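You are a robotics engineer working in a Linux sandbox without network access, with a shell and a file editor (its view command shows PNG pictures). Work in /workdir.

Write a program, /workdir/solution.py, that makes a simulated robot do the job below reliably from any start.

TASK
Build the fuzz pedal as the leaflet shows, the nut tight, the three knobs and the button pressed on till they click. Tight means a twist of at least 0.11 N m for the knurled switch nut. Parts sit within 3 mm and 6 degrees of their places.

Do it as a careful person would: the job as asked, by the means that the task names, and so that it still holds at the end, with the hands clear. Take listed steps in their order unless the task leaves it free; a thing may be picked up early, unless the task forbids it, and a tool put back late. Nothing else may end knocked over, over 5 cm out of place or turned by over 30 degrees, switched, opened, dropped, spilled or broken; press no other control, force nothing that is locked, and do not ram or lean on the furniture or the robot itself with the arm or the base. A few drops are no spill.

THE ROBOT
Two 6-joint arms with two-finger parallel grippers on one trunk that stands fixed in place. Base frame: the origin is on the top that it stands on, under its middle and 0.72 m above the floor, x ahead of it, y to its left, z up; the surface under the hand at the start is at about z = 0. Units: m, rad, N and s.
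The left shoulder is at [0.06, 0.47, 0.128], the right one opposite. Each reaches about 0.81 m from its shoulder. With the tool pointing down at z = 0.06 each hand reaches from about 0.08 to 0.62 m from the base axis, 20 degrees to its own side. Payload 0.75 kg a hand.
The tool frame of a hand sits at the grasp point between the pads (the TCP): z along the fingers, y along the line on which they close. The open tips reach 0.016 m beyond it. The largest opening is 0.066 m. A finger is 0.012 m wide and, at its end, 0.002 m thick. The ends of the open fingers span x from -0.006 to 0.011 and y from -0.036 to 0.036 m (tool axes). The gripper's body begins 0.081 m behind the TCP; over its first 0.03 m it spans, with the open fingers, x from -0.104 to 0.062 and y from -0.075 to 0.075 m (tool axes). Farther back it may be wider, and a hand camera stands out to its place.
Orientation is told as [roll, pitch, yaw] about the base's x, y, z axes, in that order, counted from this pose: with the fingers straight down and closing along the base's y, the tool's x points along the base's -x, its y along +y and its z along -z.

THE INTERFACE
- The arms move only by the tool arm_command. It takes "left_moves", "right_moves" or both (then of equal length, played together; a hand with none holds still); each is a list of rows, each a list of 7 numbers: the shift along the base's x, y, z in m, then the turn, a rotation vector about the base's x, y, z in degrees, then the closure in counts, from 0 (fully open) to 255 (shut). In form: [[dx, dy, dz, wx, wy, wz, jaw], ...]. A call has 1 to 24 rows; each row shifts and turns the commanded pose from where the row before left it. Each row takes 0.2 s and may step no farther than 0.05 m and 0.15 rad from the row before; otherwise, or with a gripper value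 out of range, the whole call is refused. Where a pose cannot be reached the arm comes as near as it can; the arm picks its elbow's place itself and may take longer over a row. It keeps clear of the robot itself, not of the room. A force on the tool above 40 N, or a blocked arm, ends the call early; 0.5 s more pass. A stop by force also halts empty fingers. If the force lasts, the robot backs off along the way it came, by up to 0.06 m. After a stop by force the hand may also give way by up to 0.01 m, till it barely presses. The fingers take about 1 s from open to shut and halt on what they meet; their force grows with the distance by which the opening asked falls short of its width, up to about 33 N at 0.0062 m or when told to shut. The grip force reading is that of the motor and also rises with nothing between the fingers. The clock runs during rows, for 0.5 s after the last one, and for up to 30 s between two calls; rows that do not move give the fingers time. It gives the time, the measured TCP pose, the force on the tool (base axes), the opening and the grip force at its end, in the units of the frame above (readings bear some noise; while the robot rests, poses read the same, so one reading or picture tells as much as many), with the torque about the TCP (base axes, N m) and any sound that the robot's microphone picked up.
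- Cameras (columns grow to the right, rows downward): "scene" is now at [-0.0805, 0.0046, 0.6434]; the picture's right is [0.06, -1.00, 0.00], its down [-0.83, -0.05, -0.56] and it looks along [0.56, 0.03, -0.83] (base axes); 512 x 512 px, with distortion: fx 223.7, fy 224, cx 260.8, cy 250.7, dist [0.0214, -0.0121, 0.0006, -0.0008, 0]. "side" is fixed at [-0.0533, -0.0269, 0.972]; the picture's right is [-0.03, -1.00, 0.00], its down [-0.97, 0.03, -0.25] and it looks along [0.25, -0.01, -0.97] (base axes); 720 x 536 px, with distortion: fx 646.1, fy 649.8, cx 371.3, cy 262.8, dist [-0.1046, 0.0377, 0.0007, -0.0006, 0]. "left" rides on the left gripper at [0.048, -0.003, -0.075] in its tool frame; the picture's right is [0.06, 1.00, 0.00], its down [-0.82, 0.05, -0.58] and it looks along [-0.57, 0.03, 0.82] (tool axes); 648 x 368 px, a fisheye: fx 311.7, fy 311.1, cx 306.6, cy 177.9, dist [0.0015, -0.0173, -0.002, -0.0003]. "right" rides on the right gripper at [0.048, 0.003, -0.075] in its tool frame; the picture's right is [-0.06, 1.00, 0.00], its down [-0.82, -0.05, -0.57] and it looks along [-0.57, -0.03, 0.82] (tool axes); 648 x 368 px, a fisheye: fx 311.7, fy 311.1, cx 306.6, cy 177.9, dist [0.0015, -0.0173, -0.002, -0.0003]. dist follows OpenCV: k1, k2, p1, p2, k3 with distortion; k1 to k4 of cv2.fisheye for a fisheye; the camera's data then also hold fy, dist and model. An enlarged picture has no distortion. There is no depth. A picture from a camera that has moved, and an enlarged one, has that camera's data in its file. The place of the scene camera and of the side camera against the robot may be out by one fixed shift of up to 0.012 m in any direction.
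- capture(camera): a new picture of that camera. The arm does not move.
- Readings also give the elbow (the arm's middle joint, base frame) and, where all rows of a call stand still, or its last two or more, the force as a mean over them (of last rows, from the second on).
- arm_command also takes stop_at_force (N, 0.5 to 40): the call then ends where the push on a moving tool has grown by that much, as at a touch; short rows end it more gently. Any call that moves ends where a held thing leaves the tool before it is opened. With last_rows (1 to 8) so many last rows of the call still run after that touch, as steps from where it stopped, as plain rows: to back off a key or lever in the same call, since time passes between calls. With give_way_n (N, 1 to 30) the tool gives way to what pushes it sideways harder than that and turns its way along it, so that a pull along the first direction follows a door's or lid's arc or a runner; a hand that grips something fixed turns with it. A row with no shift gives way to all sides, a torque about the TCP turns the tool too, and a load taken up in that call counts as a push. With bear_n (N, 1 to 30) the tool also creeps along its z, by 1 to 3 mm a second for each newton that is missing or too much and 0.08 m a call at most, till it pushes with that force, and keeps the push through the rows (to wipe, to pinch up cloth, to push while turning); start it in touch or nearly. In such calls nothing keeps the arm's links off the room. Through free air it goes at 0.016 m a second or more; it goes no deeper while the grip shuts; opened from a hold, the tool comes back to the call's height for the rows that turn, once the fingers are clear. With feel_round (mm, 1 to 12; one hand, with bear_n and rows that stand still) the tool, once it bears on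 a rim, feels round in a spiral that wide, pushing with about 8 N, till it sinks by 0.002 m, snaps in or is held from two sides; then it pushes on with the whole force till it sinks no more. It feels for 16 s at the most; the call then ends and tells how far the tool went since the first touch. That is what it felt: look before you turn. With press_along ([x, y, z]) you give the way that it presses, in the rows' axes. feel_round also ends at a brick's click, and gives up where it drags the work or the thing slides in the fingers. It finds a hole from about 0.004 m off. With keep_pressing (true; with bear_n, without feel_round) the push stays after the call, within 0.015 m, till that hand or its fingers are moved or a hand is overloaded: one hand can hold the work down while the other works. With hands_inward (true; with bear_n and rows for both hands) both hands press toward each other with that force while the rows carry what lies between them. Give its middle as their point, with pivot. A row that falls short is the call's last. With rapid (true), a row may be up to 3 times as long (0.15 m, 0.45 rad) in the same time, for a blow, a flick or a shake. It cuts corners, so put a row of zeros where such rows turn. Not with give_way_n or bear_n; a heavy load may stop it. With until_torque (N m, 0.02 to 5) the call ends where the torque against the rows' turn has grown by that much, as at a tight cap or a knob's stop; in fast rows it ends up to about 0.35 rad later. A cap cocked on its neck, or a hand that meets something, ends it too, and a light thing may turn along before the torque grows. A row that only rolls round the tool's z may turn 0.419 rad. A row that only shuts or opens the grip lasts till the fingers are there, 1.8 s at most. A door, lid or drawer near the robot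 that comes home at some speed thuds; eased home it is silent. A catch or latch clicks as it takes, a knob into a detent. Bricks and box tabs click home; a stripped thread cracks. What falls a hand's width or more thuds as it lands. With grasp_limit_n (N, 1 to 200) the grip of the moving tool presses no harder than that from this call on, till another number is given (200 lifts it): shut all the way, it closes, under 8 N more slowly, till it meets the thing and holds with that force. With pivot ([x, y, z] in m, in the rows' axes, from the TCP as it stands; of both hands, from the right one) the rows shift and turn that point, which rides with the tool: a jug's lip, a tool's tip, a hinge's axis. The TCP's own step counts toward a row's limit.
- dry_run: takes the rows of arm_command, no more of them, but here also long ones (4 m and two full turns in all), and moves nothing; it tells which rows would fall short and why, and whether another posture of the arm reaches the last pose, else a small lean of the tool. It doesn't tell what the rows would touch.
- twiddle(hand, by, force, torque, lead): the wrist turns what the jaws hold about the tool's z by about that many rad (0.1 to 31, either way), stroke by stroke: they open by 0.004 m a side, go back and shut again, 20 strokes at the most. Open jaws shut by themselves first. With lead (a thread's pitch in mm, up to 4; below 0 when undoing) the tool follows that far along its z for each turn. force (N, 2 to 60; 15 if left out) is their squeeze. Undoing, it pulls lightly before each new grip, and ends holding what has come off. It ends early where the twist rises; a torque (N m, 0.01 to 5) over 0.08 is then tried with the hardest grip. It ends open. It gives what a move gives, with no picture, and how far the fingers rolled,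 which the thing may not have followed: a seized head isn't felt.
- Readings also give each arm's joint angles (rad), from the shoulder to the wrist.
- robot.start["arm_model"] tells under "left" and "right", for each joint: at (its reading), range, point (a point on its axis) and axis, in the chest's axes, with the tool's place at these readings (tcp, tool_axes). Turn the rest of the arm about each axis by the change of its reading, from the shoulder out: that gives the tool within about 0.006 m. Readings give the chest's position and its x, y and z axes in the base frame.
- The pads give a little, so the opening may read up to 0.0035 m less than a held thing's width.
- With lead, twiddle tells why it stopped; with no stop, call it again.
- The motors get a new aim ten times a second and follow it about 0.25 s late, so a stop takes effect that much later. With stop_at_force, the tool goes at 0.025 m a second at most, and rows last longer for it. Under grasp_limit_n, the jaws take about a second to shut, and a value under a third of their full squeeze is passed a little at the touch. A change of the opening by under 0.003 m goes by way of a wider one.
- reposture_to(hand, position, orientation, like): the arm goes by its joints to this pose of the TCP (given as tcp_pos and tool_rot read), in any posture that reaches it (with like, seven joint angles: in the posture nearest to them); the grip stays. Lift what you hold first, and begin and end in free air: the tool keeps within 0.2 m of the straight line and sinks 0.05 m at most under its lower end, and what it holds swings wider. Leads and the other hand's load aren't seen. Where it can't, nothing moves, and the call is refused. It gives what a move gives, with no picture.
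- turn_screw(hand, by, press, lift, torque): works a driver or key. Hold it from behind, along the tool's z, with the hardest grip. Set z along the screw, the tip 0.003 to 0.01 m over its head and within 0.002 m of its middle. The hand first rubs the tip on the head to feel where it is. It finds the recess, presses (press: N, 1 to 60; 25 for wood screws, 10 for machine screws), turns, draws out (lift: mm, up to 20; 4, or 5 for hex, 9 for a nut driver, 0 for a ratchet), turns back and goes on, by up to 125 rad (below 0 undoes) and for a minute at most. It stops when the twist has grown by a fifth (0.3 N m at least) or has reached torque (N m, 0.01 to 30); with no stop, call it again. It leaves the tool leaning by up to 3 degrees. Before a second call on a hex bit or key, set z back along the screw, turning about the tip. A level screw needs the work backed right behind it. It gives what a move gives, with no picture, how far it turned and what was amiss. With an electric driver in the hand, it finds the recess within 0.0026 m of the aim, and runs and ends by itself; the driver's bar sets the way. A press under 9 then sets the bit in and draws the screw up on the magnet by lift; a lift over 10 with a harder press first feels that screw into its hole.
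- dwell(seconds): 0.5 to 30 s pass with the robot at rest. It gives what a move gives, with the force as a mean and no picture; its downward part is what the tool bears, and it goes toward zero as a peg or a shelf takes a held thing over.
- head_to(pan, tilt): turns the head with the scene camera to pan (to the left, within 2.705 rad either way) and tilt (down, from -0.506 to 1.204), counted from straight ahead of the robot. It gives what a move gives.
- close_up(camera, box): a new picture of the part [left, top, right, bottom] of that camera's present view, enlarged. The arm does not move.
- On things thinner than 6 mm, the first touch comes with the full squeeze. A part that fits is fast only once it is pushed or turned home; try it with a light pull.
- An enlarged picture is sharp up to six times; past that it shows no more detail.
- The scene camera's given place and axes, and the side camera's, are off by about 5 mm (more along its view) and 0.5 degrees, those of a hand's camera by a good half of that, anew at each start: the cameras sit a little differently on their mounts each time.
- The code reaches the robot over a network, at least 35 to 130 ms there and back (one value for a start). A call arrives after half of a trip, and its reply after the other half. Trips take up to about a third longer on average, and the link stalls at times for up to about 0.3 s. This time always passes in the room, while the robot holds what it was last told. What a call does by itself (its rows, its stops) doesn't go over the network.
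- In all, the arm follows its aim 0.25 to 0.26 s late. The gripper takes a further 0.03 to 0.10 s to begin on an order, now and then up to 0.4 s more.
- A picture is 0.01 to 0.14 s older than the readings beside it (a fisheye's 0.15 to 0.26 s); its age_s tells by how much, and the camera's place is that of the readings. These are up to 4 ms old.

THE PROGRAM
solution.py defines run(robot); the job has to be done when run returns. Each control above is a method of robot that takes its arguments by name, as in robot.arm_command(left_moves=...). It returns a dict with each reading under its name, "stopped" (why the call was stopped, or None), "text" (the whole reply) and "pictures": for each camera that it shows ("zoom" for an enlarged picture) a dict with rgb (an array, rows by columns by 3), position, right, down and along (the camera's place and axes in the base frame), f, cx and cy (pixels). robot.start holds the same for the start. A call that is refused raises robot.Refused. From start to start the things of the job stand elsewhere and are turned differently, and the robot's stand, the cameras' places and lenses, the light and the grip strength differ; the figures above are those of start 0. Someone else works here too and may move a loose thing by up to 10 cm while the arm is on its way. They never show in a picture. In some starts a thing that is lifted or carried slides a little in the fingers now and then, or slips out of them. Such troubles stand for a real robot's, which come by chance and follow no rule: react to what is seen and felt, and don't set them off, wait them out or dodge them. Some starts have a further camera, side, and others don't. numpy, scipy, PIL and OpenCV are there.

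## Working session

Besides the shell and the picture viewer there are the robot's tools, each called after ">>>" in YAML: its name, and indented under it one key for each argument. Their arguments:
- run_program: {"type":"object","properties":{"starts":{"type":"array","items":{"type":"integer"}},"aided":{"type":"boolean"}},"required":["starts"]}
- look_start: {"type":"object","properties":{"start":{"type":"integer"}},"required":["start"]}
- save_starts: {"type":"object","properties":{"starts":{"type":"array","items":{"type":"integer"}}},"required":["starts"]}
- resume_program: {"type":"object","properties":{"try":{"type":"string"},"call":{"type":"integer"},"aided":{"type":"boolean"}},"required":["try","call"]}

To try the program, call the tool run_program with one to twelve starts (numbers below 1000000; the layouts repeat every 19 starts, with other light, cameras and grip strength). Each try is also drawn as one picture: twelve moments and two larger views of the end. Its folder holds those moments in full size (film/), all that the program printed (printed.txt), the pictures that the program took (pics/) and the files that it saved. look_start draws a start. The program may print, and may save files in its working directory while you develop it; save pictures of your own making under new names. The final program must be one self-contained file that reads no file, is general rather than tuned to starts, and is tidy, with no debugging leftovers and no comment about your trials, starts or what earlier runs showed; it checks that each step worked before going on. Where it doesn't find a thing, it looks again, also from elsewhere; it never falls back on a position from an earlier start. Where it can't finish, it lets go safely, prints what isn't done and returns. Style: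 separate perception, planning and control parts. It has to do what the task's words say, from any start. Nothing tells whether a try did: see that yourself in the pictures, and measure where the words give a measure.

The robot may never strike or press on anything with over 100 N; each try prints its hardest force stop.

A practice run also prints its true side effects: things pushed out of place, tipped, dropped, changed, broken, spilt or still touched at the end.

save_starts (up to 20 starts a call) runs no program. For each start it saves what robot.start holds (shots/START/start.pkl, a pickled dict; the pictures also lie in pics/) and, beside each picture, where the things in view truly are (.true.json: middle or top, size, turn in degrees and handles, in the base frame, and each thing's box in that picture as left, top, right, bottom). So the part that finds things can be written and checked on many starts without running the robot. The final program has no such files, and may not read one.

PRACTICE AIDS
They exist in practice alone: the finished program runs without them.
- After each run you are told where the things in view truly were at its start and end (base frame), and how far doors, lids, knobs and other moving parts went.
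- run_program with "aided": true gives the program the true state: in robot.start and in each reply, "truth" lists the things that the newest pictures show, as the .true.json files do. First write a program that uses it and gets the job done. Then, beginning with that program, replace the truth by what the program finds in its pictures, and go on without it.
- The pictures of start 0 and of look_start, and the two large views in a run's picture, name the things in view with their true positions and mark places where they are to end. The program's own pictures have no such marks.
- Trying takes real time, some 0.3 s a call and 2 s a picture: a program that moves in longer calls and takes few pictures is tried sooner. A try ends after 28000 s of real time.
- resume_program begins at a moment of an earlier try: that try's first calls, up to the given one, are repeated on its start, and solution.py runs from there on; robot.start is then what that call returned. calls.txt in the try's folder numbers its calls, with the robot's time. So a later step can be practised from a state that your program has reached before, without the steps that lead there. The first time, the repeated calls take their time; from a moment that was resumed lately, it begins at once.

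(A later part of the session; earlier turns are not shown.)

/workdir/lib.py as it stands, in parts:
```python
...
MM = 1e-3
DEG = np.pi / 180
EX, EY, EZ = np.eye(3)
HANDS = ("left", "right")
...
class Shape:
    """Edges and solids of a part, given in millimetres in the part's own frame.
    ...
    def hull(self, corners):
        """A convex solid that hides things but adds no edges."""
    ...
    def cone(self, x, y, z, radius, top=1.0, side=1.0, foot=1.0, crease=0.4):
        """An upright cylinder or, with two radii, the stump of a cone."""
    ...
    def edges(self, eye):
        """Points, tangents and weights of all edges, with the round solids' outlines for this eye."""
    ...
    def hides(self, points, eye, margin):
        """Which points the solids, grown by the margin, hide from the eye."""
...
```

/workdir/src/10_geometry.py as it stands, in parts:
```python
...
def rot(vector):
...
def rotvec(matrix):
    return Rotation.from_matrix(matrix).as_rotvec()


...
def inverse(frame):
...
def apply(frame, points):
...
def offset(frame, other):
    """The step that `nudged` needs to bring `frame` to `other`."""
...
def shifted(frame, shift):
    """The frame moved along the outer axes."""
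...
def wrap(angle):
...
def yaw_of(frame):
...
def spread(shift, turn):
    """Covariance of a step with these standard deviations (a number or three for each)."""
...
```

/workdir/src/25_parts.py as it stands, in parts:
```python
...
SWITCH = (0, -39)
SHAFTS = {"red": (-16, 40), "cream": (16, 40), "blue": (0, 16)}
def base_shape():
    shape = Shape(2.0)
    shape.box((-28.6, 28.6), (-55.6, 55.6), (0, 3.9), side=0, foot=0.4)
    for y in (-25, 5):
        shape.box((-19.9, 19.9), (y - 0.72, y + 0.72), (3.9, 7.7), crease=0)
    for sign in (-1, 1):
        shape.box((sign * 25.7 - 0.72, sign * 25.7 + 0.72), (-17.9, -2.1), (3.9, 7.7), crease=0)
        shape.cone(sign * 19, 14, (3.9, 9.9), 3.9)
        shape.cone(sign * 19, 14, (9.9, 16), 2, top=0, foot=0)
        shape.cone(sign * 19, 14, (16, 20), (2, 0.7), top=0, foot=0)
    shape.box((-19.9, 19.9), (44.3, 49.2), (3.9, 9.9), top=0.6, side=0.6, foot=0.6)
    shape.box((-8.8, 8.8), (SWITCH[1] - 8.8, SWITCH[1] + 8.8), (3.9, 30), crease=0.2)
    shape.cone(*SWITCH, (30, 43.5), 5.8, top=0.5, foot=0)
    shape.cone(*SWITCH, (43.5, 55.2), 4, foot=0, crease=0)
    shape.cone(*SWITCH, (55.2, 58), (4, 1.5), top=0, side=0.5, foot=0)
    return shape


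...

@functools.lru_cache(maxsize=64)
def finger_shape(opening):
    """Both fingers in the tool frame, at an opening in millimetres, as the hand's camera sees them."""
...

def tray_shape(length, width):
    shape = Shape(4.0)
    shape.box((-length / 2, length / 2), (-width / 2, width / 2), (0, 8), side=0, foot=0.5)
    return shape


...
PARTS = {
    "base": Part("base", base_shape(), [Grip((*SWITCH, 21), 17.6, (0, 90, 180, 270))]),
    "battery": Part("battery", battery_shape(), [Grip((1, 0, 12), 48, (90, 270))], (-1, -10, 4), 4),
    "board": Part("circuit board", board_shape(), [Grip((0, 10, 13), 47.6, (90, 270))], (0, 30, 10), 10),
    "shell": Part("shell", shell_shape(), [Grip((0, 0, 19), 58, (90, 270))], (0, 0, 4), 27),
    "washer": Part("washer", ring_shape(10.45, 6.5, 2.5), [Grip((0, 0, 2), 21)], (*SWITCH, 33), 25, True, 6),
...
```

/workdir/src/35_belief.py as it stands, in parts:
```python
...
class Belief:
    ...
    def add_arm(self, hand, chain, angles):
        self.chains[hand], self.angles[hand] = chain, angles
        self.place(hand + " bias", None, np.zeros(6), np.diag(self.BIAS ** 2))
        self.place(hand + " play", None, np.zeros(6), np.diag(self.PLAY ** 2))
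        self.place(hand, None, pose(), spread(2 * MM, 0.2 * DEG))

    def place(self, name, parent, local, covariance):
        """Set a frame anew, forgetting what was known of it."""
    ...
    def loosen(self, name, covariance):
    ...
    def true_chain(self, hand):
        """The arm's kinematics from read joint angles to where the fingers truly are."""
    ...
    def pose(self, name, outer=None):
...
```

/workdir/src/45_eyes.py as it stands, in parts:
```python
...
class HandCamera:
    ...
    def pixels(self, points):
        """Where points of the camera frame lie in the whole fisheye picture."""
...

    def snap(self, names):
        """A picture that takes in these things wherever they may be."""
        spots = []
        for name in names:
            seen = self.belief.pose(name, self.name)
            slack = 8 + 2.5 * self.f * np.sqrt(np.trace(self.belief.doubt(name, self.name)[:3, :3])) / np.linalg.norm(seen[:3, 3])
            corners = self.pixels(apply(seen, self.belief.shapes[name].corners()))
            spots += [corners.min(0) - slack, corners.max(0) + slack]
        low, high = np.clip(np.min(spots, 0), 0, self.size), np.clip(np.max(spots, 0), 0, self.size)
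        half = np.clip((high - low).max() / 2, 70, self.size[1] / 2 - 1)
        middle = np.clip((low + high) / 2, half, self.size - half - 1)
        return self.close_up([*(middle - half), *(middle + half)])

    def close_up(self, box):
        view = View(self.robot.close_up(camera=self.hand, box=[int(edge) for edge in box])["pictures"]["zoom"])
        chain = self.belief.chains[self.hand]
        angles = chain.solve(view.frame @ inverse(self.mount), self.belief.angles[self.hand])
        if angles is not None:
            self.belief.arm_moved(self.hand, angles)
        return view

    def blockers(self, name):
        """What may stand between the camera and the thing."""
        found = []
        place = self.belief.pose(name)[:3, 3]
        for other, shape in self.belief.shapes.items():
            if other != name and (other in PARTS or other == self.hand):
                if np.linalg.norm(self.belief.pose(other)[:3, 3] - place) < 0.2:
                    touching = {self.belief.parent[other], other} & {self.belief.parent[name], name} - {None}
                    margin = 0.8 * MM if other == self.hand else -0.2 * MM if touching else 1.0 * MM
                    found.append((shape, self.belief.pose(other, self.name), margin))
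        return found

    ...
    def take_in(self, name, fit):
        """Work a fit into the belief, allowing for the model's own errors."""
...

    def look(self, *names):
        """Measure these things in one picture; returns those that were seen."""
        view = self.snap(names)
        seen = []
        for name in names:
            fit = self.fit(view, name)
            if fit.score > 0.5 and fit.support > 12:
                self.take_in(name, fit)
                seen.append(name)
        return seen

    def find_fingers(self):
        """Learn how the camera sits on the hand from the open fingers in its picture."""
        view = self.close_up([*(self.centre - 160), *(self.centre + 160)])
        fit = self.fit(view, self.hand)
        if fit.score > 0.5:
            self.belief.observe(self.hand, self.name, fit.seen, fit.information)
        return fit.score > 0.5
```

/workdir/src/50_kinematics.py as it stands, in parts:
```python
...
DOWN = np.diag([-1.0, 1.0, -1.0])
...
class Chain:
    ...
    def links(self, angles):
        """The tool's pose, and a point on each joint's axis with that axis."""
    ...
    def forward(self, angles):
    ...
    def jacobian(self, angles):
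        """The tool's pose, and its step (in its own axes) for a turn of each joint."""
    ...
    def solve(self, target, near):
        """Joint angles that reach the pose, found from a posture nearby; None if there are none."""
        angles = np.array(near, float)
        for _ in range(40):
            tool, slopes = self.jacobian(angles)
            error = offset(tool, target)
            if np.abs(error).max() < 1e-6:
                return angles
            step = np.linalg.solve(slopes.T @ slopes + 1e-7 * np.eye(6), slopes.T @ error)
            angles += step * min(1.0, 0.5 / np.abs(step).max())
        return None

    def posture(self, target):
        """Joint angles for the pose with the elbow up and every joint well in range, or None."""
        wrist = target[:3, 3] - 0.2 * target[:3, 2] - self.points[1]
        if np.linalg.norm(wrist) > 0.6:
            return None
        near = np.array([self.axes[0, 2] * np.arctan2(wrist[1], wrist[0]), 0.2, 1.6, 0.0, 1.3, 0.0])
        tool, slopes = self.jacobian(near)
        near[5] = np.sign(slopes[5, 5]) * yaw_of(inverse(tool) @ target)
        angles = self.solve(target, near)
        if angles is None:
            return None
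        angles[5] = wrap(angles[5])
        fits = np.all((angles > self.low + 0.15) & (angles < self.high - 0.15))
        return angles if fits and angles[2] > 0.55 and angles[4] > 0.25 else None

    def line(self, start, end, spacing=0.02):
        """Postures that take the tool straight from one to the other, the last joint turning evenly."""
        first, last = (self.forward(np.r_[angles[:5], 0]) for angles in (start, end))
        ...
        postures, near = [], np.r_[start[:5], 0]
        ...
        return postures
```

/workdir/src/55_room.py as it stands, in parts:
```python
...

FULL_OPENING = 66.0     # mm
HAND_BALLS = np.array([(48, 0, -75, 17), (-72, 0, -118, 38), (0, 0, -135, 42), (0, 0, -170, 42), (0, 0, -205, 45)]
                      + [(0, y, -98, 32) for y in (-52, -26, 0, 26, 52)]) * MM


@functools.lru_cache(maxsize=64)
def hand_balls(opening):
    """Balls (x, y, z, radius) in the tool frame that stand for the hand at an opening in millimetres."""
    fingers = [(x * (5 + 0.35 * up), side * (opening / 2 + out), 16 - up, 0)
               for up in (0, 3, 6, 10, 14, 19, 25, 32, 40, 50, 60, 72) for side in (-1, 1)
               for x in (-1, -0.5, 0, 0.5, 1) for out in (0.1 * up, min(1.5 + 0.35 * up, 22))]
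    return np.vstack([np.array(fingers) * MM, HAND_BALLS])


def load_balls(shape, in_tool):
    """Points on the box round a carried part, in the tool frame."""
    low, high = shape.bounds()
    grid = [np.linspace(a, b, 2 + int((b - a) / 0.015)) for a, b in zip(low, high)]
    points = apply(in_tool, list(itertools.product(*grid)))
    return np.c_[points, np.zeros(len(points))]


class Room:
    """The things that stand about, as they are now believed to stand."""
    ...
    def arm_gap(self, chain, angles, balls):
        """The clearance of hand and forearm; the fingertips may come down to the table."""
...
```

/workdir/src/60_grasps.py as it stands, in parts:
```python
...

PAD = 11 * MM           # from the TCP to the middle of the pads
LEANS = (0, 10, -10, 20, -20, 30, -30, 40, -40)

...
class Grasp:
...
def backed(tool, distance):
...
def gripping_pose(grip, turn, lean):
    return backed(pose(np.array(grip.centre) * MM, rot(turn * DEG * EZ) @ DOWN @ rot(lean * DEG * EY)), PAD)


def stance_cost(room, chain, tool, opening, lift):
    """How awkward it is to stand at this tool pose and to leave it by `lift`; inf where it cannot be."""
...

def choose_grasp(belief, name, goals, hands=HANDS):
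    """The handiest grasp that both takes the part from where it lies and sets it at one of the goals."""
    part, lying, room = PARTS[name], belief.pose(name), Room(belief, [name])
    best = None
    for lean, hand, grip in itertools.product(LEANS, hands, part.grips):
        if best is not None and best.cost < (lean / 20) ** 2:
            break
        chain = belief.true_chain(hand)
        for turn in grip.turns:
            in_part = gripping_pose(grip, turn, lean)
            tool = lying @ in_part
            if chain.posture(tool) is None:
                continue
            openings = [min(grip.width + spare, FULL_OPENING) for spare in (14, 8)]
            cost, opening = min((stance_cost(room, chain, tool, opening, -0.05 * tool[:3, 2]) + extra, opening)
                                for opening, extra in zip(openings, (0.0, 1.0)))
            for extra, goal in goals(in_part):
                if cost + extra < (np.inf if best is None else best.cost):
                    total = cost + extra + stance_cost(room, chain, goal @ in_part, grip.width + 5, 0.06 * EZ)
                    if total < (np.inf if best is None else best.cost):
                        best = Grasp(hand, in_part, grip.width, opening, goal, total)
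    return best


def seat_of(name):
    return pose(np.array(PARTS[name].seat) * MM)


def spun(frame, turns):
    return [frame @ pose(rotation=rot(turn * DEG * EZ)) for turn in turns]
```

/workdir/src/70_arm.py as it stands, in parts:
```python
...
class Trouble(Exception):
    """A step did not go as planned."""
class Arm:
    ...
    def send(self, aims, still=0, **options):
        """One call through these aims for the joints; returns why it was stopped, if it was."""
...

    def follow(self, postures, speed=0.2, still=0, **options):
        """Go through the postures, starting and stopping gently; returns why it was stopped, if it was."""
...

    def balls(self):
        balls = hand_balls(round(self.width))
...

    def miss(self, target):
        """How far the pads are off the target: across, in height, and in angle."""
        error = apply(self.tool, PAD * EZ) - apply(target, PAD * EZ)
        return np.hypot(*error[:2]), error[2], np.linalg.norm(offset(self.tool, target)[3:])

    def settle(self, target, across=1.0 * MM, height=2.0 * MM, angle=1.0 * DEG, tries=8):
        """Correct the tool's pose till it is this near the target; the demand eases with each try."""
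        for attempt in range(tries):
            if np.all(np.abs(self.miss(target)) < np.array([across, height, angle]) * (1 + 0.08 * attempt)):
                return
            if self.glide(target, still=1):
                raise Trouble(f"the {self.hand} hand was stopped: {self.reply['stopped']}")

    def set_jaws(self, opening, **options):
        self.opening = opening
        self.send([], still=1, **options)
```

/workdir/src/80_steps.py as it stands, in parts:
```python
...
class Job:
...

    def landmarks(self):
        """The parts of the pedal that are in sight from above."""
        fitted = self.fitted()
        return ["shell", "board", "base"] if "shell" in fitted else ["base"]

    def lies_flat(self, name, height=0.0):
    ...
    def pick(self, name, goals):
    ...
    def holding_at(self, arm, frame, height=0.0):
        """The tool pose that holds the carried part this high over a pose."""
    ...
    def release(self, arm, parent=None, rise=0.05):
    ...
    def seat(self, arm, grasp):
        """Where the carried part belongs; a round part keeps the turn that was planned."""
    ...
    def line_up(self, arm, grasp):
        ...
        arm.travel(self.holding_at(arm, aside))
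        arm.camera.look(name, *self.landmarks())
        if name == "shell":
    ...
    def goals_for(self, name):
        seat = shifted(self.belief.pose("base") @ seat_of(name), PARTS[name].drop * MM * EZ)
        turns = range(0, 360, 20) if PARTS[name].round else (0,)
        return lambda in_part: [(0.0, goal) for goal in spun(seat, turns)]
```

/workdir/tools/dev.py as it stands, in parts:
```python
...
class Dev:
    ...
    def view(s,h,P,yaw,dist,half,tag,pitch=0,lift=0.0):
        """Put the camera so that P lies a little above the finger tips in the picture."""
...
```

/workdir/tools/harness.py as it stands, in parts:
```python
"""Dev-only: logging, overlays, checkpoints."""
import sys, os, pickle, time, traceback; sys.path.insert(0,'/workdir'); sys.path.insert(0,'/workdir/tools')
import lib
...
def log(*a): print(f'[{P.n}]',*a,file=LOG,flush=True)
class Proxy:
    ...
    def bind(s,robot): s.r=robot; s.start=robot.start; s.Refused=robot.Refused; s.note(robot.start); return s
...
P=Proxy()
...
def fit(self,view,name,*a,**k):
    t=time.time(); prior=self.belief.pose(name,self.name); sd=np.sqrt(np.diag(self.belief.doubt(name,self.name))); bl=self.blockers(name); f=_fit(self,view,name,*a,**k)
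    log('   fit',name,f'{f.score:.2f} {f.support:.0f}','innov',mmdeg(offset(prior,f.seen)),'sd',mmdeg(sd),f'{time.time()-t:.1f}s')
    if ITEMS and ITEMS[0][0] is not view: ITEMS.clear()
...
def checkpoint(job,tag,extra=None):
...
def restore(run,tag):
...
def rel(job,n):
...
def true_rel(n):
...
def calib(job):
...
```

View /workdir/v/a.png

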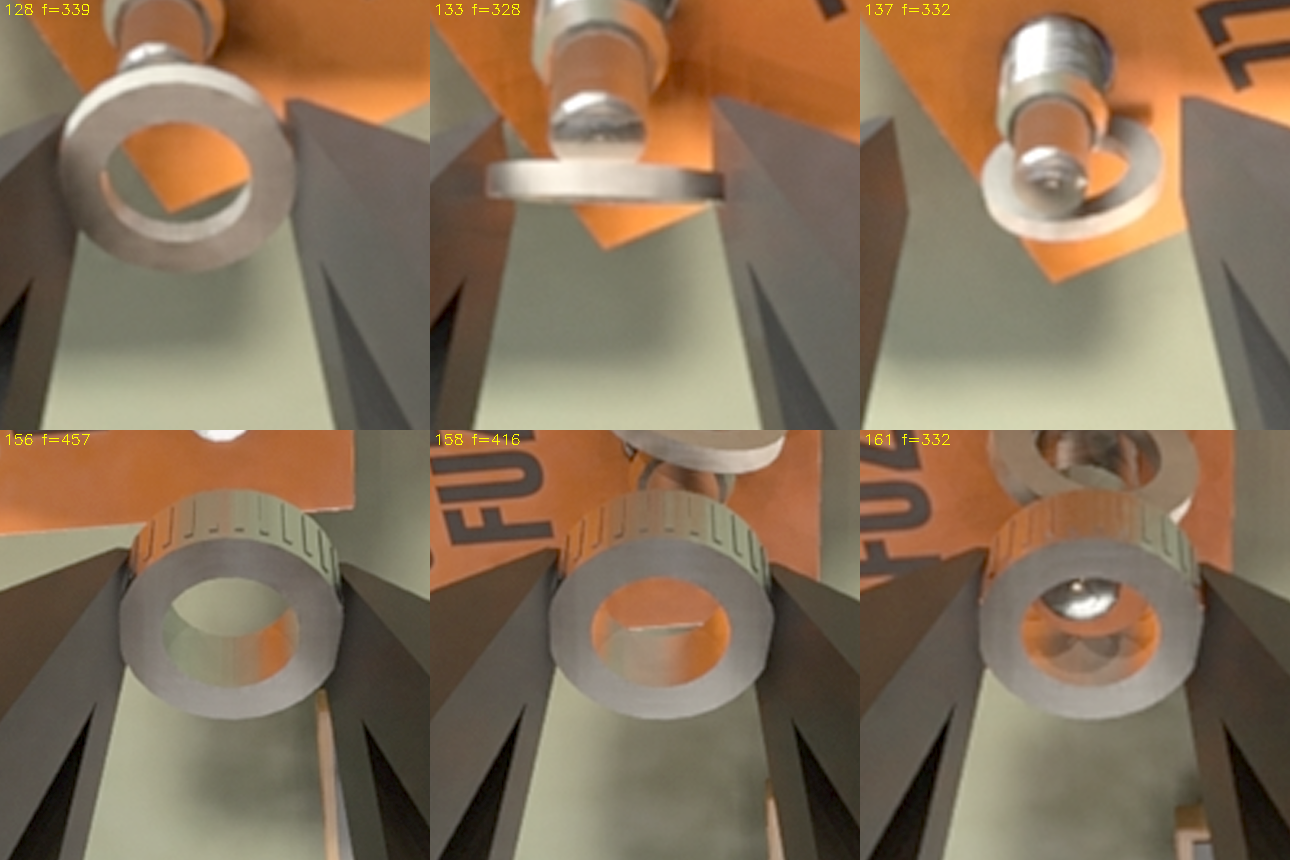

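```bash
cd /workdir && python3 - <<'EOF'
def sub(p,*pairs):
    s=open(p).read()
    for a,b in pairs:
        assert a in s,(p,a[:60]); s=s.replace(a,b)
    open(p,'w').write(s)
def between(p,a,b,new):
    s=open(p).read(); i=s.index(a); j=s.index(b,i) if b else len(s); open(p,'w').write(s[:i]+new+s[j:])
open('tools/ed.py','w').write('''def sub(p,*pairs):
    p='/workdir/'+p; s=open(p).read()
    for a,b in pairs:
        assert a in s,(p,a[:60]); s=s.replace(a,b)
    open(p,'w').write(s)
def between(p,a,b,new):
    p='/workdir/'+p; s=open(p).read(); i=s.index(a); j=s.index(b,i) if b else len(s); open(p,'w').write(s[:i]+new+s[j:])
''')
sub('src/10_geometry.py',("return Rotation.from_matrix(matrix).as_rotvec()","return cv2.Rodrigues(np.array(matrix, float))[0][:, 0]"))
sub('src/50_kinematics.py',("if np.abs(error).max() < 1e-6:","if np.abs(error).max() < 2e-5:"))
between('src/70_arm.py','    def follow(','    def balls(','''    def follow(self, postures, speed=0.18, still=0, **options):
        """Go through the postures, starting and stopping gently; returns why it was stopped, if it was."""
        path = np.array([self.angles, *postures])
        frames = [self.chain.forward(angles) for angles in path]
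        steps = np.array([offset(a, b) for a, b in zip(frames, frames[1:])])
        rows = np.maximum(np.linalg.norm(steps[:, :3], axis=1) / (0.2 * speed), np.linalg.norm(steps[:, 3:], axis=1) / 0.125)
        along = np.r_[0, np.cumsum(rows + 1e-9)]
        calls, before = int(np.ceil(along[-1] / 20)), self.angles
        for call in range(calls):
            count = int(np.ceil(along[-1] / calls)) + 2 * (along[-1] > 1)
            pace = np.minimum(1, np.minimum(np.arange(1, count + 1), np.arange(count, 0, -1)) / 3 + 0.2)
            aims, lead = [], self.aim - self.angles
            for mark in (call + np.cumsum(pace) / pace.sum()) * along[-1] / calls:
                angles = np.array([np.interp(mark, along, joint) for joint in path.T])
                turning = np.abs(angles - before) > self.SMALLEST
                lead = np.where(turning, self.sag + self.FRICTION * np.sign(angles - before), lead)
                before = np.where(turning, angles, before)
                aims.append(angles + lead)
            if self.send(aims, still * (call == calls - 1), **options):
                return self.reply["stopped"]
        return None

''')
between('src/70_arm.py','    def miss(','    def set_jaws(','''    def miss(self, target):
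        """The shift of the pads and the turn, both in base axes, that would bring the tool to the target."""
        tool = self.tool
        return np.r_[apply(target, PADS) - apply(tool, PADS), rotvec(target[:3, :3] @ tool[:3, :3].T)]

    def settle(self, target, across=0.8 * MM, height=2.0 * MM, angle=1.2 * DEG, tries=8):
        """Correct the tool's pose till it is this near the target; the demand eases with each try.

        The shoulder has by far the most friction, so it is not turned back where the other joints
        can do the work.
        """
        allowed = np.array([across, across, height, angle, angle, angle])
        for attempt in range(tries):
            error = self.miss(target) / allowed
            if max(np.hypot(*error[:2]), abs(error[2]), np.linalg.norm(error[3:])) < 1 + 0.06 * attempt:
                return
            tool, points, axes = self.belief.true_chain(self.hand).links(self.angles)
            slopes = np.c_[np.cross(axes, apply(tool, PADS) - points), axes].T / allowed[:, None]
            step = np.linalg.lstsq(slopes, error, rcond=None)[0]
            others = np.linalg.lstsq(slopes * (1, 0, 1, 1, 1, 1), error, rcond=None)[0]
            if step[1] < 0 and np.linalg.norm(slopes @ others - error) < 0.8:
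                step = others
            if self.follow([self.angles + step], 0.06, still=1):
                raise Trouble(f"the {self.hand} hand was stopped: {self.reply['stopped']}")

''')
# pads sit 2.4 mm towards the camera
sub('src/60_grasps.py',("PAD = 11 * MM           # from the TCP to the middle of the pads\n",""),
 ("    return backed(pose(np.array(grip.centre) * MM, rot(turn * DEG * EZ) @ DOWN @ rot(lean * DEG * EY)), PAD)","    return pose(np.array(grip.centre) * MM, rot(turn * DEG * EZ) @ DOWN @ rot(lean * DEG * EY)) @ pose(-PADS)"))
between('src/25_parts.py','@functools.lru_cache(maxsize=64)\ndef finger_shape','def tray_shape','''FULL_OPENING = 66.0                     # mm
PADS = np.array([2.4, 0, 11]) * MM      # the middle of the pads in the tool frame


@functools.lru_cache(maxsize=64)
def finger_shape(opening):
    """Both fingers in the tool frame, at an opening in millimetres, as the hand's camera sees them."""
    shape = Shape(1.0)
    for sign in (-1, 1):
        inner, outer = sign * opening / 2, sign * (opening / 2 + 1.46)
        shape.line((7.45, inner, 16), (-2.65, inner, 16), weight=3)
        shape.line((7.45, inner, 16), (7.45, outer, 16), weight=3)
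        shape.line((-2.65, inner, 16), (-13.15, inner + sign * 2.91, -14))
        shape.line((7.45, outer, 16), (14.4, outer + sign * 10.44, -14))
        shape.hull([(2.4 + x * half, y, z) for x in (-1, 1) for half, y, z in (
            (4.8, inner + sign * 0.3, 15.7), (4.8, outer - sign * 0.3, 15.7),
            (25, inner + sign * 6.2, -44), (17, outer + sign * 20, -44))])
    return shape


''')
sub('src/25_parts.py',('''    shape.cone(*SWITCH, (30, 43.5), 5.8, top=0.5, foot=0)
    shape.cone(*SWITCH, (43.5, 55.2), 4, foot=0, crease=0)
    shape.cone(*SWITCH, (55.2, 58), (4, 1.5), top=0, side=0.5, foot=0)
    return shape
''','''    return switch_shape(shape)


def switch_shape(shape):
    """Adds the switch's threaded bush and its plunger."""
    shape.cone(*SWITCH, (30, 43.5), 5.8, top=0.5, foot=0)
    shape.cone(*SWITCH, (43.5, 55.2), 4, foot=0, crease=0)
    shape.cone(*SWITCH, (55.2, 58), (4, 1.5), top=0, side=0.5, foot=0)
    return shape
'''))
sub('src/55_room.py',("FULL_OPENING = 66.0     # mm\n",""),("(x * (5 + 0.35 * up), side","(2.4 + x * (5 + 0.35 * up), side"))
sub('src/35_belief.py',("spread(2 * MM, 0.2 * DEG))","spread(0.5 * MM, 0.15 * DEG))"))
between('src/60_grasps.py','def choose_grasp','def seat_of','''def choose_grasp(belief, name, goals, hands=HANDS):
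    """The handiest grasp that both takes the part from where it lies and sets it at one of the goals.

    `goals` lists (cost, pose) for the part.
    """
    part, lying, room = PARTS[name], belief.pose(name), Room(belief, [name])
    chains, known = {hand: belief.true_chain(hand) for hand in hands}, {}

    def setting_cost(hand, tool, width):
        key = (hand, width, *np.round(tool[:3].ravel(), 4) + 0.0)
        if key not in known:
            known[key] = stance_cost(room, chains[hand], tool, min(width + 5, FULL_OPENING), 0.06 * EZ)
        return known[key]

    best = Grasp(None, None, 0, 0, None, np.inf)
    for lean, hand, grip in itertools.product(LEANS, hands, part.grips):
        least = min(lean_cost(goal @ gripping_pose(grip, 0, lean)) + extra for extra, goal in goals)
        for turn in grip.turns:
            in_part = gripping_pose(grip, turn, lean)
            tool = lying @ in_part
            for opening, cost in ((min(grip.width + 14, FULL_OPENING), 0.0), (min(grip.width + 8, FULL_OPENING), 1.0)):
                if cost + lean_cost(tool) + least < best.cost:
                    cost += stance_cost(room, chains[hand], tool, opening, -0.05 * tool[:3, 2])
                    for extra, goal in goals:
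                        if cost + extra + lean_cost(goal @ in_part) < best.cost:
                            total = cost + extra + setting_cost(hand, goal @ in_part, grip.width)
                            if total < best.cost:
                                best = Grasp(hand, in_part, grip.width, opening, goal, total)
    return best if best.hand else None


''')
between('src/60_grasps.py','def stance_cost','def choose_grasp','''def lean_cost(tool):
    return (np.arccos(np.clip(-tool[2, 2], -1, 1)) / (20 * DEG)) ** 2


def stance_cost(room, chain, tool, opening, lift):
    """How awkward it is to stand at this tool pose and to leave it by `lift`; inf where it cannot be."""
    raised = chain.posture(shifted(tool, lift))
    angles = None if raised is None else chain.posture(tool, raised)
    if angles is None:
        return np.inf
    gap = min(room.arm_gap(chain, posture, hand_balls(opening)) for posture in (angles, (angles + raised) / 2, raised))
    if gap < 1.0 * MM:
        return np.inf
    return (lean_cost(tool) + (max(1.2 - raised[2], 0) / 0.3) ** 2 + (max(6 * MM - gap, 0) / (2.5 * MM)) ** 2
            + 0.05 * angles[5] ** 2 + 10 * max(abs(angles[5]) - 2.5, 0))


''')
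between('src/50_kinematics.py','    def posture(','    def line(','''    def posture(self, target, near=None):
        """Joint angles for the pose with the elbow up and bent and every joint well in range, or None."""
        wrist = target[:3, 3] - 0.2 * target[:3, 2] - self.points[1]
        if np.linalg.norm(wrist) > 0.59:
            return None
        fresh = near is None
        if fresh:
            near = np.array([self.axes[0, 2] * np.arctan2(wrist[1], wrist[0]), 0.2, 1.6, 0.0, 1.3, 0.0])
            tool, slopes = self.jacobian(near)
            near[5] = np.sign(slopes[5, 5]) * yaw_of(inverse(tool) @ target)
        angles = self.solve(target, near)
        if angles is None:
            return None
        if fresh:
            angles[5] = wrap(angles[5])
        fits = np.all((angles > self.low + 0.15) & (angles < self.high - 0.15))
        return angles if fits and angles[2] > 0.55 and angles[4] > 0.25 else None

''')
sub('src/50_kinematics.py',("for _ in range(40):","for _ in range(20):"))
sub('src/80_steps.py',("turns = range(0, 360, 20) if","turns = range(0, 360, 15) if"),("return lambda in_part: [(0.0, goal) for goal in spun(seat, turns)]","return [(0.0, goal) for goal in spun(seat, turns)]"))
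between('src/45_eyes.py','    def snap(','    def close_up(','''    def snap(self, name):
        """A picture of as much of the thing as can be in sight, wherever it may be."""
        seen = self.belief.pose(name, self.name)
        points = self.belief.shapes[name].edges(inverse(seen)[:3, 3])[0]
        for shape, frame, margin in self.blockers(name):
            back = inverse(frame)
            open_view = ~shape.hides(apply(back @ seen, points), back[:3, 3], margin - 1.5 * MM)
            points = points[open_view] if open_view.sum() > 10 else points
        spots = self.pixels(apply(seen, points))
        doubt = np.sqrt(np.linalg.eigvalsh(self.belief.doubt(name, self.name)[:3, :3])[-1])
        slack = 8 + 3 * self.f * doubt / np.linalg.norm(seen[:3, 3])
        limits = np.maximum(self.centre - 210, 0), np.minimum(self.centre + 210, self.size - 1)
        low, high = np.clip(spots.min(0) - slack, *limits), np.clip(spots.max(0) + slack, *limits)
        half = np.maximum((high - low) / 2, 55)
        middle = np.clip((low + high) / 2, half, self.size - half - 1)
        return self.close_up([*(middle - half), *(middle + half)])

''')
between('src/45_eyes.py','    def look(','    def find_fingers(','''    def surprise(self, name, fit):
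        """The squared distance, in standard deviations, of a fit from what was believed."""
        error = offset(self.belief.pose(name, self.name), fit.seen)
        doubt = self.belief.doubt(name, self.name) + spread(0.25 * MM, 0.3 * DEG)
        return error @ np.linalg.solve(np.eye(6) + fit.information @ doubt, fit.information @ error)

    def look(self, *names):
        """Measure these things, each in a picture of its own; returns those that were seen."""
        seen = []
        for name in names:
            fit = self.fit(self.snap(name), name)
            if fit.score > 0.5 and fit.support > 12 and self.surprise(name, fit) < 40:
                self.take_in(name, fit)
                seen.append(name)
        return seen

''')
sub('src/45_eyes.py',("if other != name and (other in PARTS or other == self.hand):","if other != name and (other in PARTS or other == self.hand) and (name, other) != (\"switch\", \"base\"):"))
sub('src/80_steps.py',('''    def landmarks(self):
        """The parts of the pedal that are in sight from above."""
        fitted = self.fitted()
        return ["shell", "board", "base"] if "shell" in fitted else ["base"]
''','''    def landmarks(self, name):
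        """What to look at on the pedal to find a part's place."""
        if "shell" not in self.fitted():
            return ["base"]
        return ["shell", "board" if name in SHAFTS else "switch"]
'''),("*self.landmarks()","*self.landmarks(name)"))
EOF
./build.sh; python3 - <<'EOF'
import sys; sys.path.insert(0,'/workdir/tools')
from ed import *
sub('tools/harness.py',("f'{f.score:.2f} {f.support:.0f}',","f'{f.score:.2f} {f.support:.0f} chi {self.surprise(name,f):.0f} f{view.f:.0f}',"))
EOF
cat > solution.py <<'EOF'
import sys; sys.path.insert(0,'/workdir/tools')
from harness import *
def relook(job,arm,name,tag):
    job.belief.loosen('base',spread(np.array([1,1,0])*MM,np.array([0,0,1])*DEG)); job.belief.loosen(name,spread(.7*MM,2*DEG))
    arm.camera.look(*job.landmarks(name),name); log(tag,rel(job,name),true_rel(name))
def run(robot):
    P.bind(robot); job,_=restore('010_start7','shell'); B=job.belief
    for h in HANDS:
        B.local[h+' camera']=pose((.0024,0,0))@B.local[h+' camera']; B.local[h]=B.local[h]@pose((-.0024*(h=='left'),0,0)); B.shapes[h]=finger_shape(66.0)
    B.shapes['switch']=switch_shape(Shape(0.8)); B.place('switch','base',pose(),spread(.01*MM,.01*DEG))
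    name='washer'
    arm,grasp=job.pick(name,job.goals_for(name)); job.line_up(arm,grasp); log('lined up',rel(job,name))
    for z in(.019,.014,.010,.006):
        arm.settle(job.holding_at(arm,job.seat(arm,grasp),z),.7*MM,2*MM,tries=2); log('step',rel(job,name))
    relook(job,arm,name,'down')
    job.release(arm,'base',0.04); job.belief.loosen(name,spread(np.array([1,1,4])*MM,2*DEG)); relook(job,arm,name,'released'); checkpoint(job,name)
    name='nut'
    arm,grasp=job.pick(name,job.goals_for(name)); job.line_up(arm,grasp); log('lined up',rel(job,name)); checkpoint(job,'nut_lined',(arm.hand,grasp))
    for z in(.017,.012,.008,.005):
        arm.settle(job.holding_at(arm,job.seat(arm,grasp),z),.7*MM,2*MM,tries=2); log('step',rel(job,name))
    relook(job,arm,name,'down')
    job.release(arm,'base',0.04); job.belief.loosen(name,spread(np.array([1,1,4])*MM,2*DEG)); relook(job,arm,name,'released'); checkpoint(job,'nut_on',arm.hand)
    calib(job)
EOF
```

```text
(no output)
```

>>> resume_program:
  try: "runs/010_start7"
  call: 89
  aided: true

```text
start 7: the program ran to its end; ended at 219 s after 84 calls; force stops 0; side effects: none; picture: runs/013_start7/film.png
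truly, at the start (base frame, m): pedal base middle [0.178, 0.052, 0.029], turned 90.0 degrees; block battery middle [0.088, 0.135, 0.009], turned -50.0 degrees; circuit board middle [0.408, 0.085, 0.017], turned -43.0 degrees; pedal shell middle [0.386, 0.374, 0.022], turned 46.0 degrees; nylon washer middle [0.26, -0.07, 0.017], turned -90.0 degrees; knurled switch nut middle [0.348, 0.004, 0.004], turned -123.0 degrees; footswitch button middle [0.363, -0.078, 0.011], turned 101.0 degrees; blue pedal knob middle [0.202, -0.136, 0.008], turned 125.0 degrees; red pedal knob middle [0.212, 0.119, 0.008], turned -166.0 degrees; cream pedal knob middle [0.297, -0.262, 0.008], turned 99.0 degrees; boom microphone middle [0.48, -0.12, 0.287], turned 90.0 degrees; knob board middle [0.29, -0.125, 0.008], turned -90.0 degrees; case board middle [0.345, 0.278, 0.008], turned -110.0 degrees; pedal leaflet middle [0.604, 0.03, 0.133], turned -90.0 degrees; pickup leaflet middle [0.604, 0.455, 0.133], turned -90.0 degrees
truly, at the end (base frame, m): pedal base middle [0.178, 0.054, 0.029], turned 91.0 degrees; circuit board middle [0.148, 0.054, 0.028], turned 89.0 degrees; pedal shell middle [0.178, 0.055, 0.019], turned 90.0 degrees; nylon washer middle [0.217, 0.054, 0.035], turned -67.0 degrees; knurled switch nut middle [0.217, 0.055, 0.046], turned 142.0 degrees; footswitch button middle [0.363, -0.078, 0.011], turned 101.0 degrees; blue pedal knob middle [0.202, -0.136, 0.008], turned 125.0 degrees; red pedal knob middle [0.212, 0.119, 0.008], turned -166.0 degrees; cream pedal knob middle [0.297, -0.262, 0.008], turned 99.0 degrees; knob board middle [0.29, -0.125, 0.008], turned -90.0 degrees; case board middle [0.345, 0.278, 0.008], turned -110.0 degrees; boom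 microphone middle [0.48, -0.12, 0.287], turned 90.0 degrees; pedal leaflet middle [0.604, 0.03, 0.133], turned -90.0 degrees
cp washer 132
cp nut_lined 157
cp nut_on 173
```

```bash
cd /workdir/runs/013_start7 && cat log.txt | sed -e 's/ sd \[.*\]//' -e 's/ Tz.*//' | cut -c1-150
```

```text
[89]    grasp washer ('right', 'cost 3.4 open 35 z-axis in part', array([ 0.,  0., -1.]), 'cam side', array([-0.5, -0.9]), array([ 1. , -0.3])) 3.1s
[90] t=136  l 15 [ 86.7 387.8 118.3]  p [267.6 439.  208.1] F [1.1, -0.7, -6.5]
[91] t=139  r 14 [ -20.8  372.5 -114.5]  p [253.5 -63.8  89.9] F [-6.4, -13.0, -1.3]
[92]    fit washer 0.86 136 chi 4 f1236 innov [ 8.   4.3  9.3 -0.4 -0.5  0.2] 0.2s
[92]    grasp washer ('right', 'cost 3.0 open 35 z-axis in part', array([-0.12,  0.12, -0.98]), 'cam side', array([-0.7, -0.7]), array([-0.3, -0.9])) 
[93] t=143  r 6 [  2.2  -9.4 -29.7]  p [257.6 -74.2  54.2] F [7.0, 13.1, -2.4]
[94]    fit washer 0.90 137 chi 3 f1667 innov [ 2.2  1.7 -0.1 -0.5  0.1 -0.4] 0.4s
[95] t=145  r 2 [  2.9  -3.2 -21.6]  p [261.7 -76.4  44.1] F [0.4, 0.6, 4.3]
[96] t=146  r 2 [-1.5  2.4  0.5]  p [259.8 -75.9  41.8] F [-3.1, -6.7, 2.3]
[97] t=147  r 2 [0.1 1.4 2.3]  p [258.8 -75.5  42.6] F [-4.5, -9.9, -0.4]
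[98] t=148  r 2 [2.  0.6 1.2]  p [259.4 -74.2  44.4] F [-4.9, -10.7, -0.9]
[99] t=149  r 2 [  0.8  -1.3 -14.4]  p [260.2 -71.5  33.4] F [-0.8, -0.5, 4.1]
[100]    fit washer 0.76 113 chi 1 f1725 innov [ 0.6  0.1 -0.7 -0.3 -0.2 -0.1] 0.1s
[101] t=150  r 2 [ 1.2 -2.  -3.8]  p [260.7 -73.1  30.1] F [0.6, 1.0, 5.0]
[102] t=151  r 2 [2.  0.8 1.6]  p [262.5 -75.3  28.3] F [-4.5, -8.7, 0.7]
[103] t=152  r 2 [-0.9  2.3  2.2]  p [262.9 -73.7  28.8] F [-5.3, -11.2, -0.3]
[104] t=153  r 2 [-0.8  1.4  2.7]  p [261.2 -73.5  30.3] F [-4.2, -8.4, -2.0]
[105] t=154  r 1 [0. 0. 0.]  p [261.6 -72.2  31.7] F [-4.3, -11.1, -1.0]
[106] t=156  r 6 [ 0.7  1.8 50.2]  p [262.4 -72.   69.5] F [0.3, 1.3, -7.4]
[107]    fit washer 0.79 99 chi 1 f1677 innov [ 0.1 -0.7  0.6  0.  -0.3 -0. ] 0.2s
[108] t=158  r 8 [-48.1 126.8  11.3]  p [215.5  55.6  91.3] F [-5.6, -18.3, -3.1]
[109]    fit washer 0.82 102 chi 0 f1729 innov [ 0.  -0.1  0.1  0.1  0.1 -0. ] 0.1s
[110]    fit shell 0.75 179 chi 10 f483 innov [-4.5  0.6  3.5  0.9 -0.3  1.2] 0.2s
[111]    fit switch 0.65 29 chi 6 f1575 innov [-0.3 -0.1  1.7 -0.4 -0.2 -0.1] 0.0s
[112] t=160  r 2 [ 3.4 -4.6  1.7]  p [218.2  53.3  80.3] F [7.1, 20.6, -0.4]
[113]    fit washer 0.82 102 chi 0 f1729 innov [ 0.  -0.1  0.1 -0.  -0.   0. ] 0.1s
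[114]    fit shell 0.75 146 chi 1 f494 innov [-0.3  0.3 -0.4  0.3 -0.1  0.2] 0.1s
[115]    fit switch 0.78 19 chi 8 f1617 innov [-0.5  0.   1.7  0.  -0.1 -0.2] 0.0s
[116] t=161  r 2 [-0.  -1.6 -0.6]  p [217.5  52.3  79.4] F [7.1, 21.3, 0.0]
[117] t=162  r 2 [ 0.9 -2.1 -0.1]  p [218.3  51.3  79.1] F [5.4, 16.8, -2.3]
[117] lined up [  -0.5    0.3   27.5   -0.2   -0.  -150.7]
[118] t=163  r 2 [ -1.1  -0.3 -23. ]  p [217.2  48.8  70.1] F [1.9, 7.0, 3.6]
[119] t=164  r 2 [1.8 2.2 0.4]  p [218.1  49.8  68.4] F [-5.3, -17.3, -1.2]
[119] step [  -2.2    0.7   16.8   -0.4    0.6 -150.9]
[120] t=165  r 2 [-1.7  1.7 -5.5]  p [218.3  53.5  66.8] F [1.2, 2.8, 4.6]
[121] t=166  r 2 [ 2.1 -0.3  0.8]  p [218.5  52.6  66.1] F [-2.7, -7.3, 0.1]
[121] step [   0.7    0.3   14.5    0.3   -0.3 -150.8]
[122] t=167  r 2 [ 0.1 -1.5 -7.2]  p [219.1  52.4  63.5] F [-1.2, 1.3, 6.7]
[122] step [   0.5   -0.2   11.9    0.1   -0.1 -150.6]
[123] t=168  r 2 [-0.2 -0.5 -5.9]  p [219.1  52.6  60.5] F [0.0, 0.7, 9.5]
[124] t=169  r 2 [-2.  -0.1 -2.9]  p [219.1  52.3  59.1] F [1.9, 1.7, 10.7]
[124] step [   0.4   -0.1    7.5    0.3   -0.  -150.9]
[125]    fit shell 0.73 95 chi 1 f469 innov [ 0.   0.7 -0.6  0.3  0.3  0.3] 0.2s
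[126]    fit switch 0.77 23 chi 2 f1739 innov [ 0.2 -0.4 -0.5  0.1  0.2  0.1] 0.1s
[127]    fit washer 0.15 12 chi 9 f1729 innov [-0.2  1.   1.1 -3.2 -3.3  0. ] 0.1s
[127] down [   0.8   -0.4    8.6    0.6   -0.5 -151.3] (array([   0.3,   -0. ,   10. ,    0. ,    0. , -154. ]), 29, [0.036, 0.052])
[128] t=171  r 1 [0. 0. 0.]  p [219.2  52.5  58.8] F [3.8, 9.8, 1.9]
[129] t=173  r 6 [-1.5 -4.4 55.9]  p [217.   45.4  88.1] F [0.9, 4.2, -7.3]
[130]    fit shell 0.76 155 chi 5 f510 innov [-0.2  0.2  0.1  0.2  0.8  0.1] 0.2s
[131]    fit switch 0.84 25 chi 1 f1688 innov [ 0.  -0.4 -0.5  0.1  0.1  0. ] 0.1s
[132]    fit washer 0.86 110 chi 4 f1405 innov [ 0.5 -1.2 -7.8  0.2 -0.5 -0. ] 0.1s
[132] released [  -1.     0.4    0.5    0.2   -0.9 -151.3] (array([  -0.7,    0. ,    1. ,    0. ,    0. , -158. ]), 0, [0.034, 0.036])
[132] == checkpoint washer
[132]    grasp nut ('left', 'cost 0.8 open 35 z-axis in part', array([ 0.09,  0.15, -0.98]), 'cam side', array([-0.4,  0.9]), array([-0.5,  0.8])) 1.4
[133] t=179  r 17 [  49.4 -489.6  106.7]  p [ 264.1 -440.1  213.6] F [0.1, 0.4, -7.3]
[134] t=183  l 16 [  74.2 -425.3 -118.1]  p [342.   15.7  89. ] F [-8.1, 13.9, -1.7]
[135]    fit nut 0.85 139 chi 1 f1582 innov [ 0.6  1.2 -2.6 -0.2 -0.1 -0. ] 0.1s
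[135]    grasp nut ('left', 'cost 2.1 open 35 z-axis in part', array([ 0.,  0., -1.]), 'cam side', array([-0.9, -0.5]), array([-0.3,  1. ])) 1.0s
[136] t=188  l 16 [  8.6  -9.1 -52.2]  p [350.    8.3  38.8] F [-8.3, 14.1, -1.3]
[137]    fit nut 0.73 117 chi 1 f1679 innov [-1.8  0.5  0.3 -0.  -0.2 -0. ] 0.1s
[138] t=189  l 2 [ 1.4 -0.6 -9.2]  p [349.7   5.6  32.2] F [-2.3, 3.1, 3.0]
[139] t=190  l 2 [2.3 0.6 2.1]  p [351.9   6.7  32.1] F [-5.4, 8.6, -0.7]
[140] t=191  l 2 [ -0.8   0.7 -14.5]  p [352.5   5.6  20.4] F [-0.4, -0.6, 4.6]
[141]    fit nut 0.75 118 chi 0 f1741 innov [-0.2  0.  -0.5 -0.   0.   0. ] 0.1s
[142] t=192  l 2 [-1.1  1.2 -1.9]  p [351.3   7.1  17.3] F [5.4, -8.0, 7.0]
[143] t=193  l 1 [0. 0. 0.]  p [351.    6.8  17.3] F [-2.5, 3.2, 3.2]
[144] t=195  l 6 [ 1.3 -2.1 54.6]  p [350.2   9.7  50.4] F [1.5, -2.8, -7.3]
[145]    fit nut 0.93 115 chi 1 f1754 innov [-0.1 -0.5  0.6 -0.6 -0.2  0. ] 0.3s
[146] t=200  l 19 [-135.3   42.3   41.9]  p [218.9  47.6 104.3] F [6.0, -15.8, -0.9]
[147]    fit nut 0.76 94 chi 37 f1754 innov [ 0.1 -0.  -2.2  0.1 -0.  -0. ] 0.1s
[148]    fit shell 0.85 143 chi 3 f571 innov [-1.8  0.8 -0.4  0.3 -0.2 -0.3] 0.2s
[149]    fit switch 0.60 25 chi 4 f1604 innov [ 0.4 -0.5  0.8  0.   0.1  0.2] 0.0s
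[150] t=202  l 5 [ -0.8   5.  -32.2]  p [220.3  53.3  84.1] F [0.7, -1.7, 4.3]
[151]    fit nut 0.84 103 chi 16 f1752 innov [-0.   0.  -1.4  0.  -0.1 -0. ] 0.1s
[152]    fit shell 0.85 169 chi 5 f524 innov [ 0.1  1.3 -1.4 -0.2 -0.2  0. ] 0.1s
[153]    fit switch 0.00 0 chi 0 f1673 innov [-1.1  0.   0.3 -0.   0.4 -0. ] 0.0s
[154] t=204  l 2 [-2.8 -1.2 -3.4]  p [216.4  52.8  80.3] F [-0.2, 1.3, 2.0]
[155] t=205  l 2 [ 1.7 -0.3 -0.2]  p [216.1  53.2  78.4] F [-3.9, 8.1, -0.2]
[156] t=206  l 2 [ 1.6 -0.9  1.8]  p [216.9  53.   78.6] F [-4.9, 12.1, -1.3]
[157] t=207  l 2 [ 0.6 -0.2  1.8]  p [217.2  52.2  80.8] F [-5.9, 11.6, -1.7]
[157] lined up [ 0.2  0.8 25.9  0.2 -0.6 45.2]
[157] == checkpoint nut_lined
[158] t=208  l 2 [ -0.2   1.7 -13. ]  p [218.9  52.3  71.8] F [0.8, -1.8, 5.1]
[159] t=209  l 2 [-3.5  0.1  0.3]  p [216.2  52.8  70. ] F [-2.6, 7.2, -0.1]
[159] step [ 0.9  1.6 14.9 -0.3 -0.4 45. ]
[160] t=210  l 2 [ 2.1 -0.8 -5.1]  p [216.4  50.9  67.5] F [0.2, -1.1, 4.5]
[161] t=211  l 2 [ 1.5  1.1 -0.4]  p [216.8  51.4  66.7] F [-0.2, -0.9, 7.1]
[161] step [-0.6  1.1 11.5 -0.1 -0.  44.9]
[162] t=212  l 2 [ 1.1  0.6 -4.7]  p [218.7  52.8  61.9] F [1.3, -3.7, 8.2]
[163] t=213  l 2 [-0.8 -1.7  2.6]  p [218.7  52.8  61.9] F [-0.7, 3.2, 3.0]
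[163] step [ 0.7 -0.6  6.7  0.3  0.  45.3]
[164] t=214  l 2 [-0.2 -2.3 -1.7]  p [218.6  52.6  61.8] F [-4.9, 15.1, 4.3]
[165] t=214  l 2 [-1.9  1.6 -3.6]  p [218.6  52.5  61.8] F [0.4, 1.5, 12.8]
[165] step [ 0.5 -0.6  6.6 -0.2 -0.  45.4]
[166]    fit shell 0.82 166 chi 0 f497 innov [ 0.3 -0.2  0.  -0.1  0.   0.5] 0.2s
[167]    fit switch 0.81 16 chi 2 f1769 innov [-0.2 -0.2 -0.5  0.2 -0.1 -0.1] 0.0s
[168]    fit nut 0.86 89 chi 1 f1752 innov [-0.   0.  -0.7 -0.1 -0.1 -0. ] 0.1s
[168] down [ 0.2 -0.   5.8 -0.4 -0.1 44.8] (array([ 0.3, -0. ,  6.5,  0. ,  0. , 51. ]), 0, [0.042, 0.05])
[169] t=217  l 1 [0. 0. 0.]  p [218.7  52.5  61.8] F [-0.2, 1.8, -0.1]
[170] t=219  l 6 [ 1.1 -2.1 54.3]  p [218.7  51.1  97.6] F [0.9, -1.9, -7.2]
[171]    fit shell 0.86 199 chi 0 f550 innov [-0.1 -0.3 -0.4 -0.  -0.  -0. ] 0.2s
[172]    fit switch 0.87 18 chi 1 f1675 innov [-0.1 -0.1 -0.5  0.1 -0.1 -0. ] 0.0s
[173]    fit nut 0.81 131 chi 0 f1476 innov [ 0.3  0.1 -0.4 -0.1 -0.3  0. ] 0.3s
[173] released [ 0.1 -0.1  5.7 -0.4 -0.4 44.8] (array([ 0.3, -0. ,  6.5,  0. ,  0. , 51. ]), 0, [0.042, 0.05])
[173] == checkpoint nut_on
[173]    calib left bias [-1.  7. -4. -1. -5. -5.] flange [ 2.  -0.4  0.1  0.   0.   0. ]
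[173]    calib right bias [ 15.   7.  -1. -38. -13.  46.] flange [0.7 0.7 0.6 0.1 0.  0. ]
```

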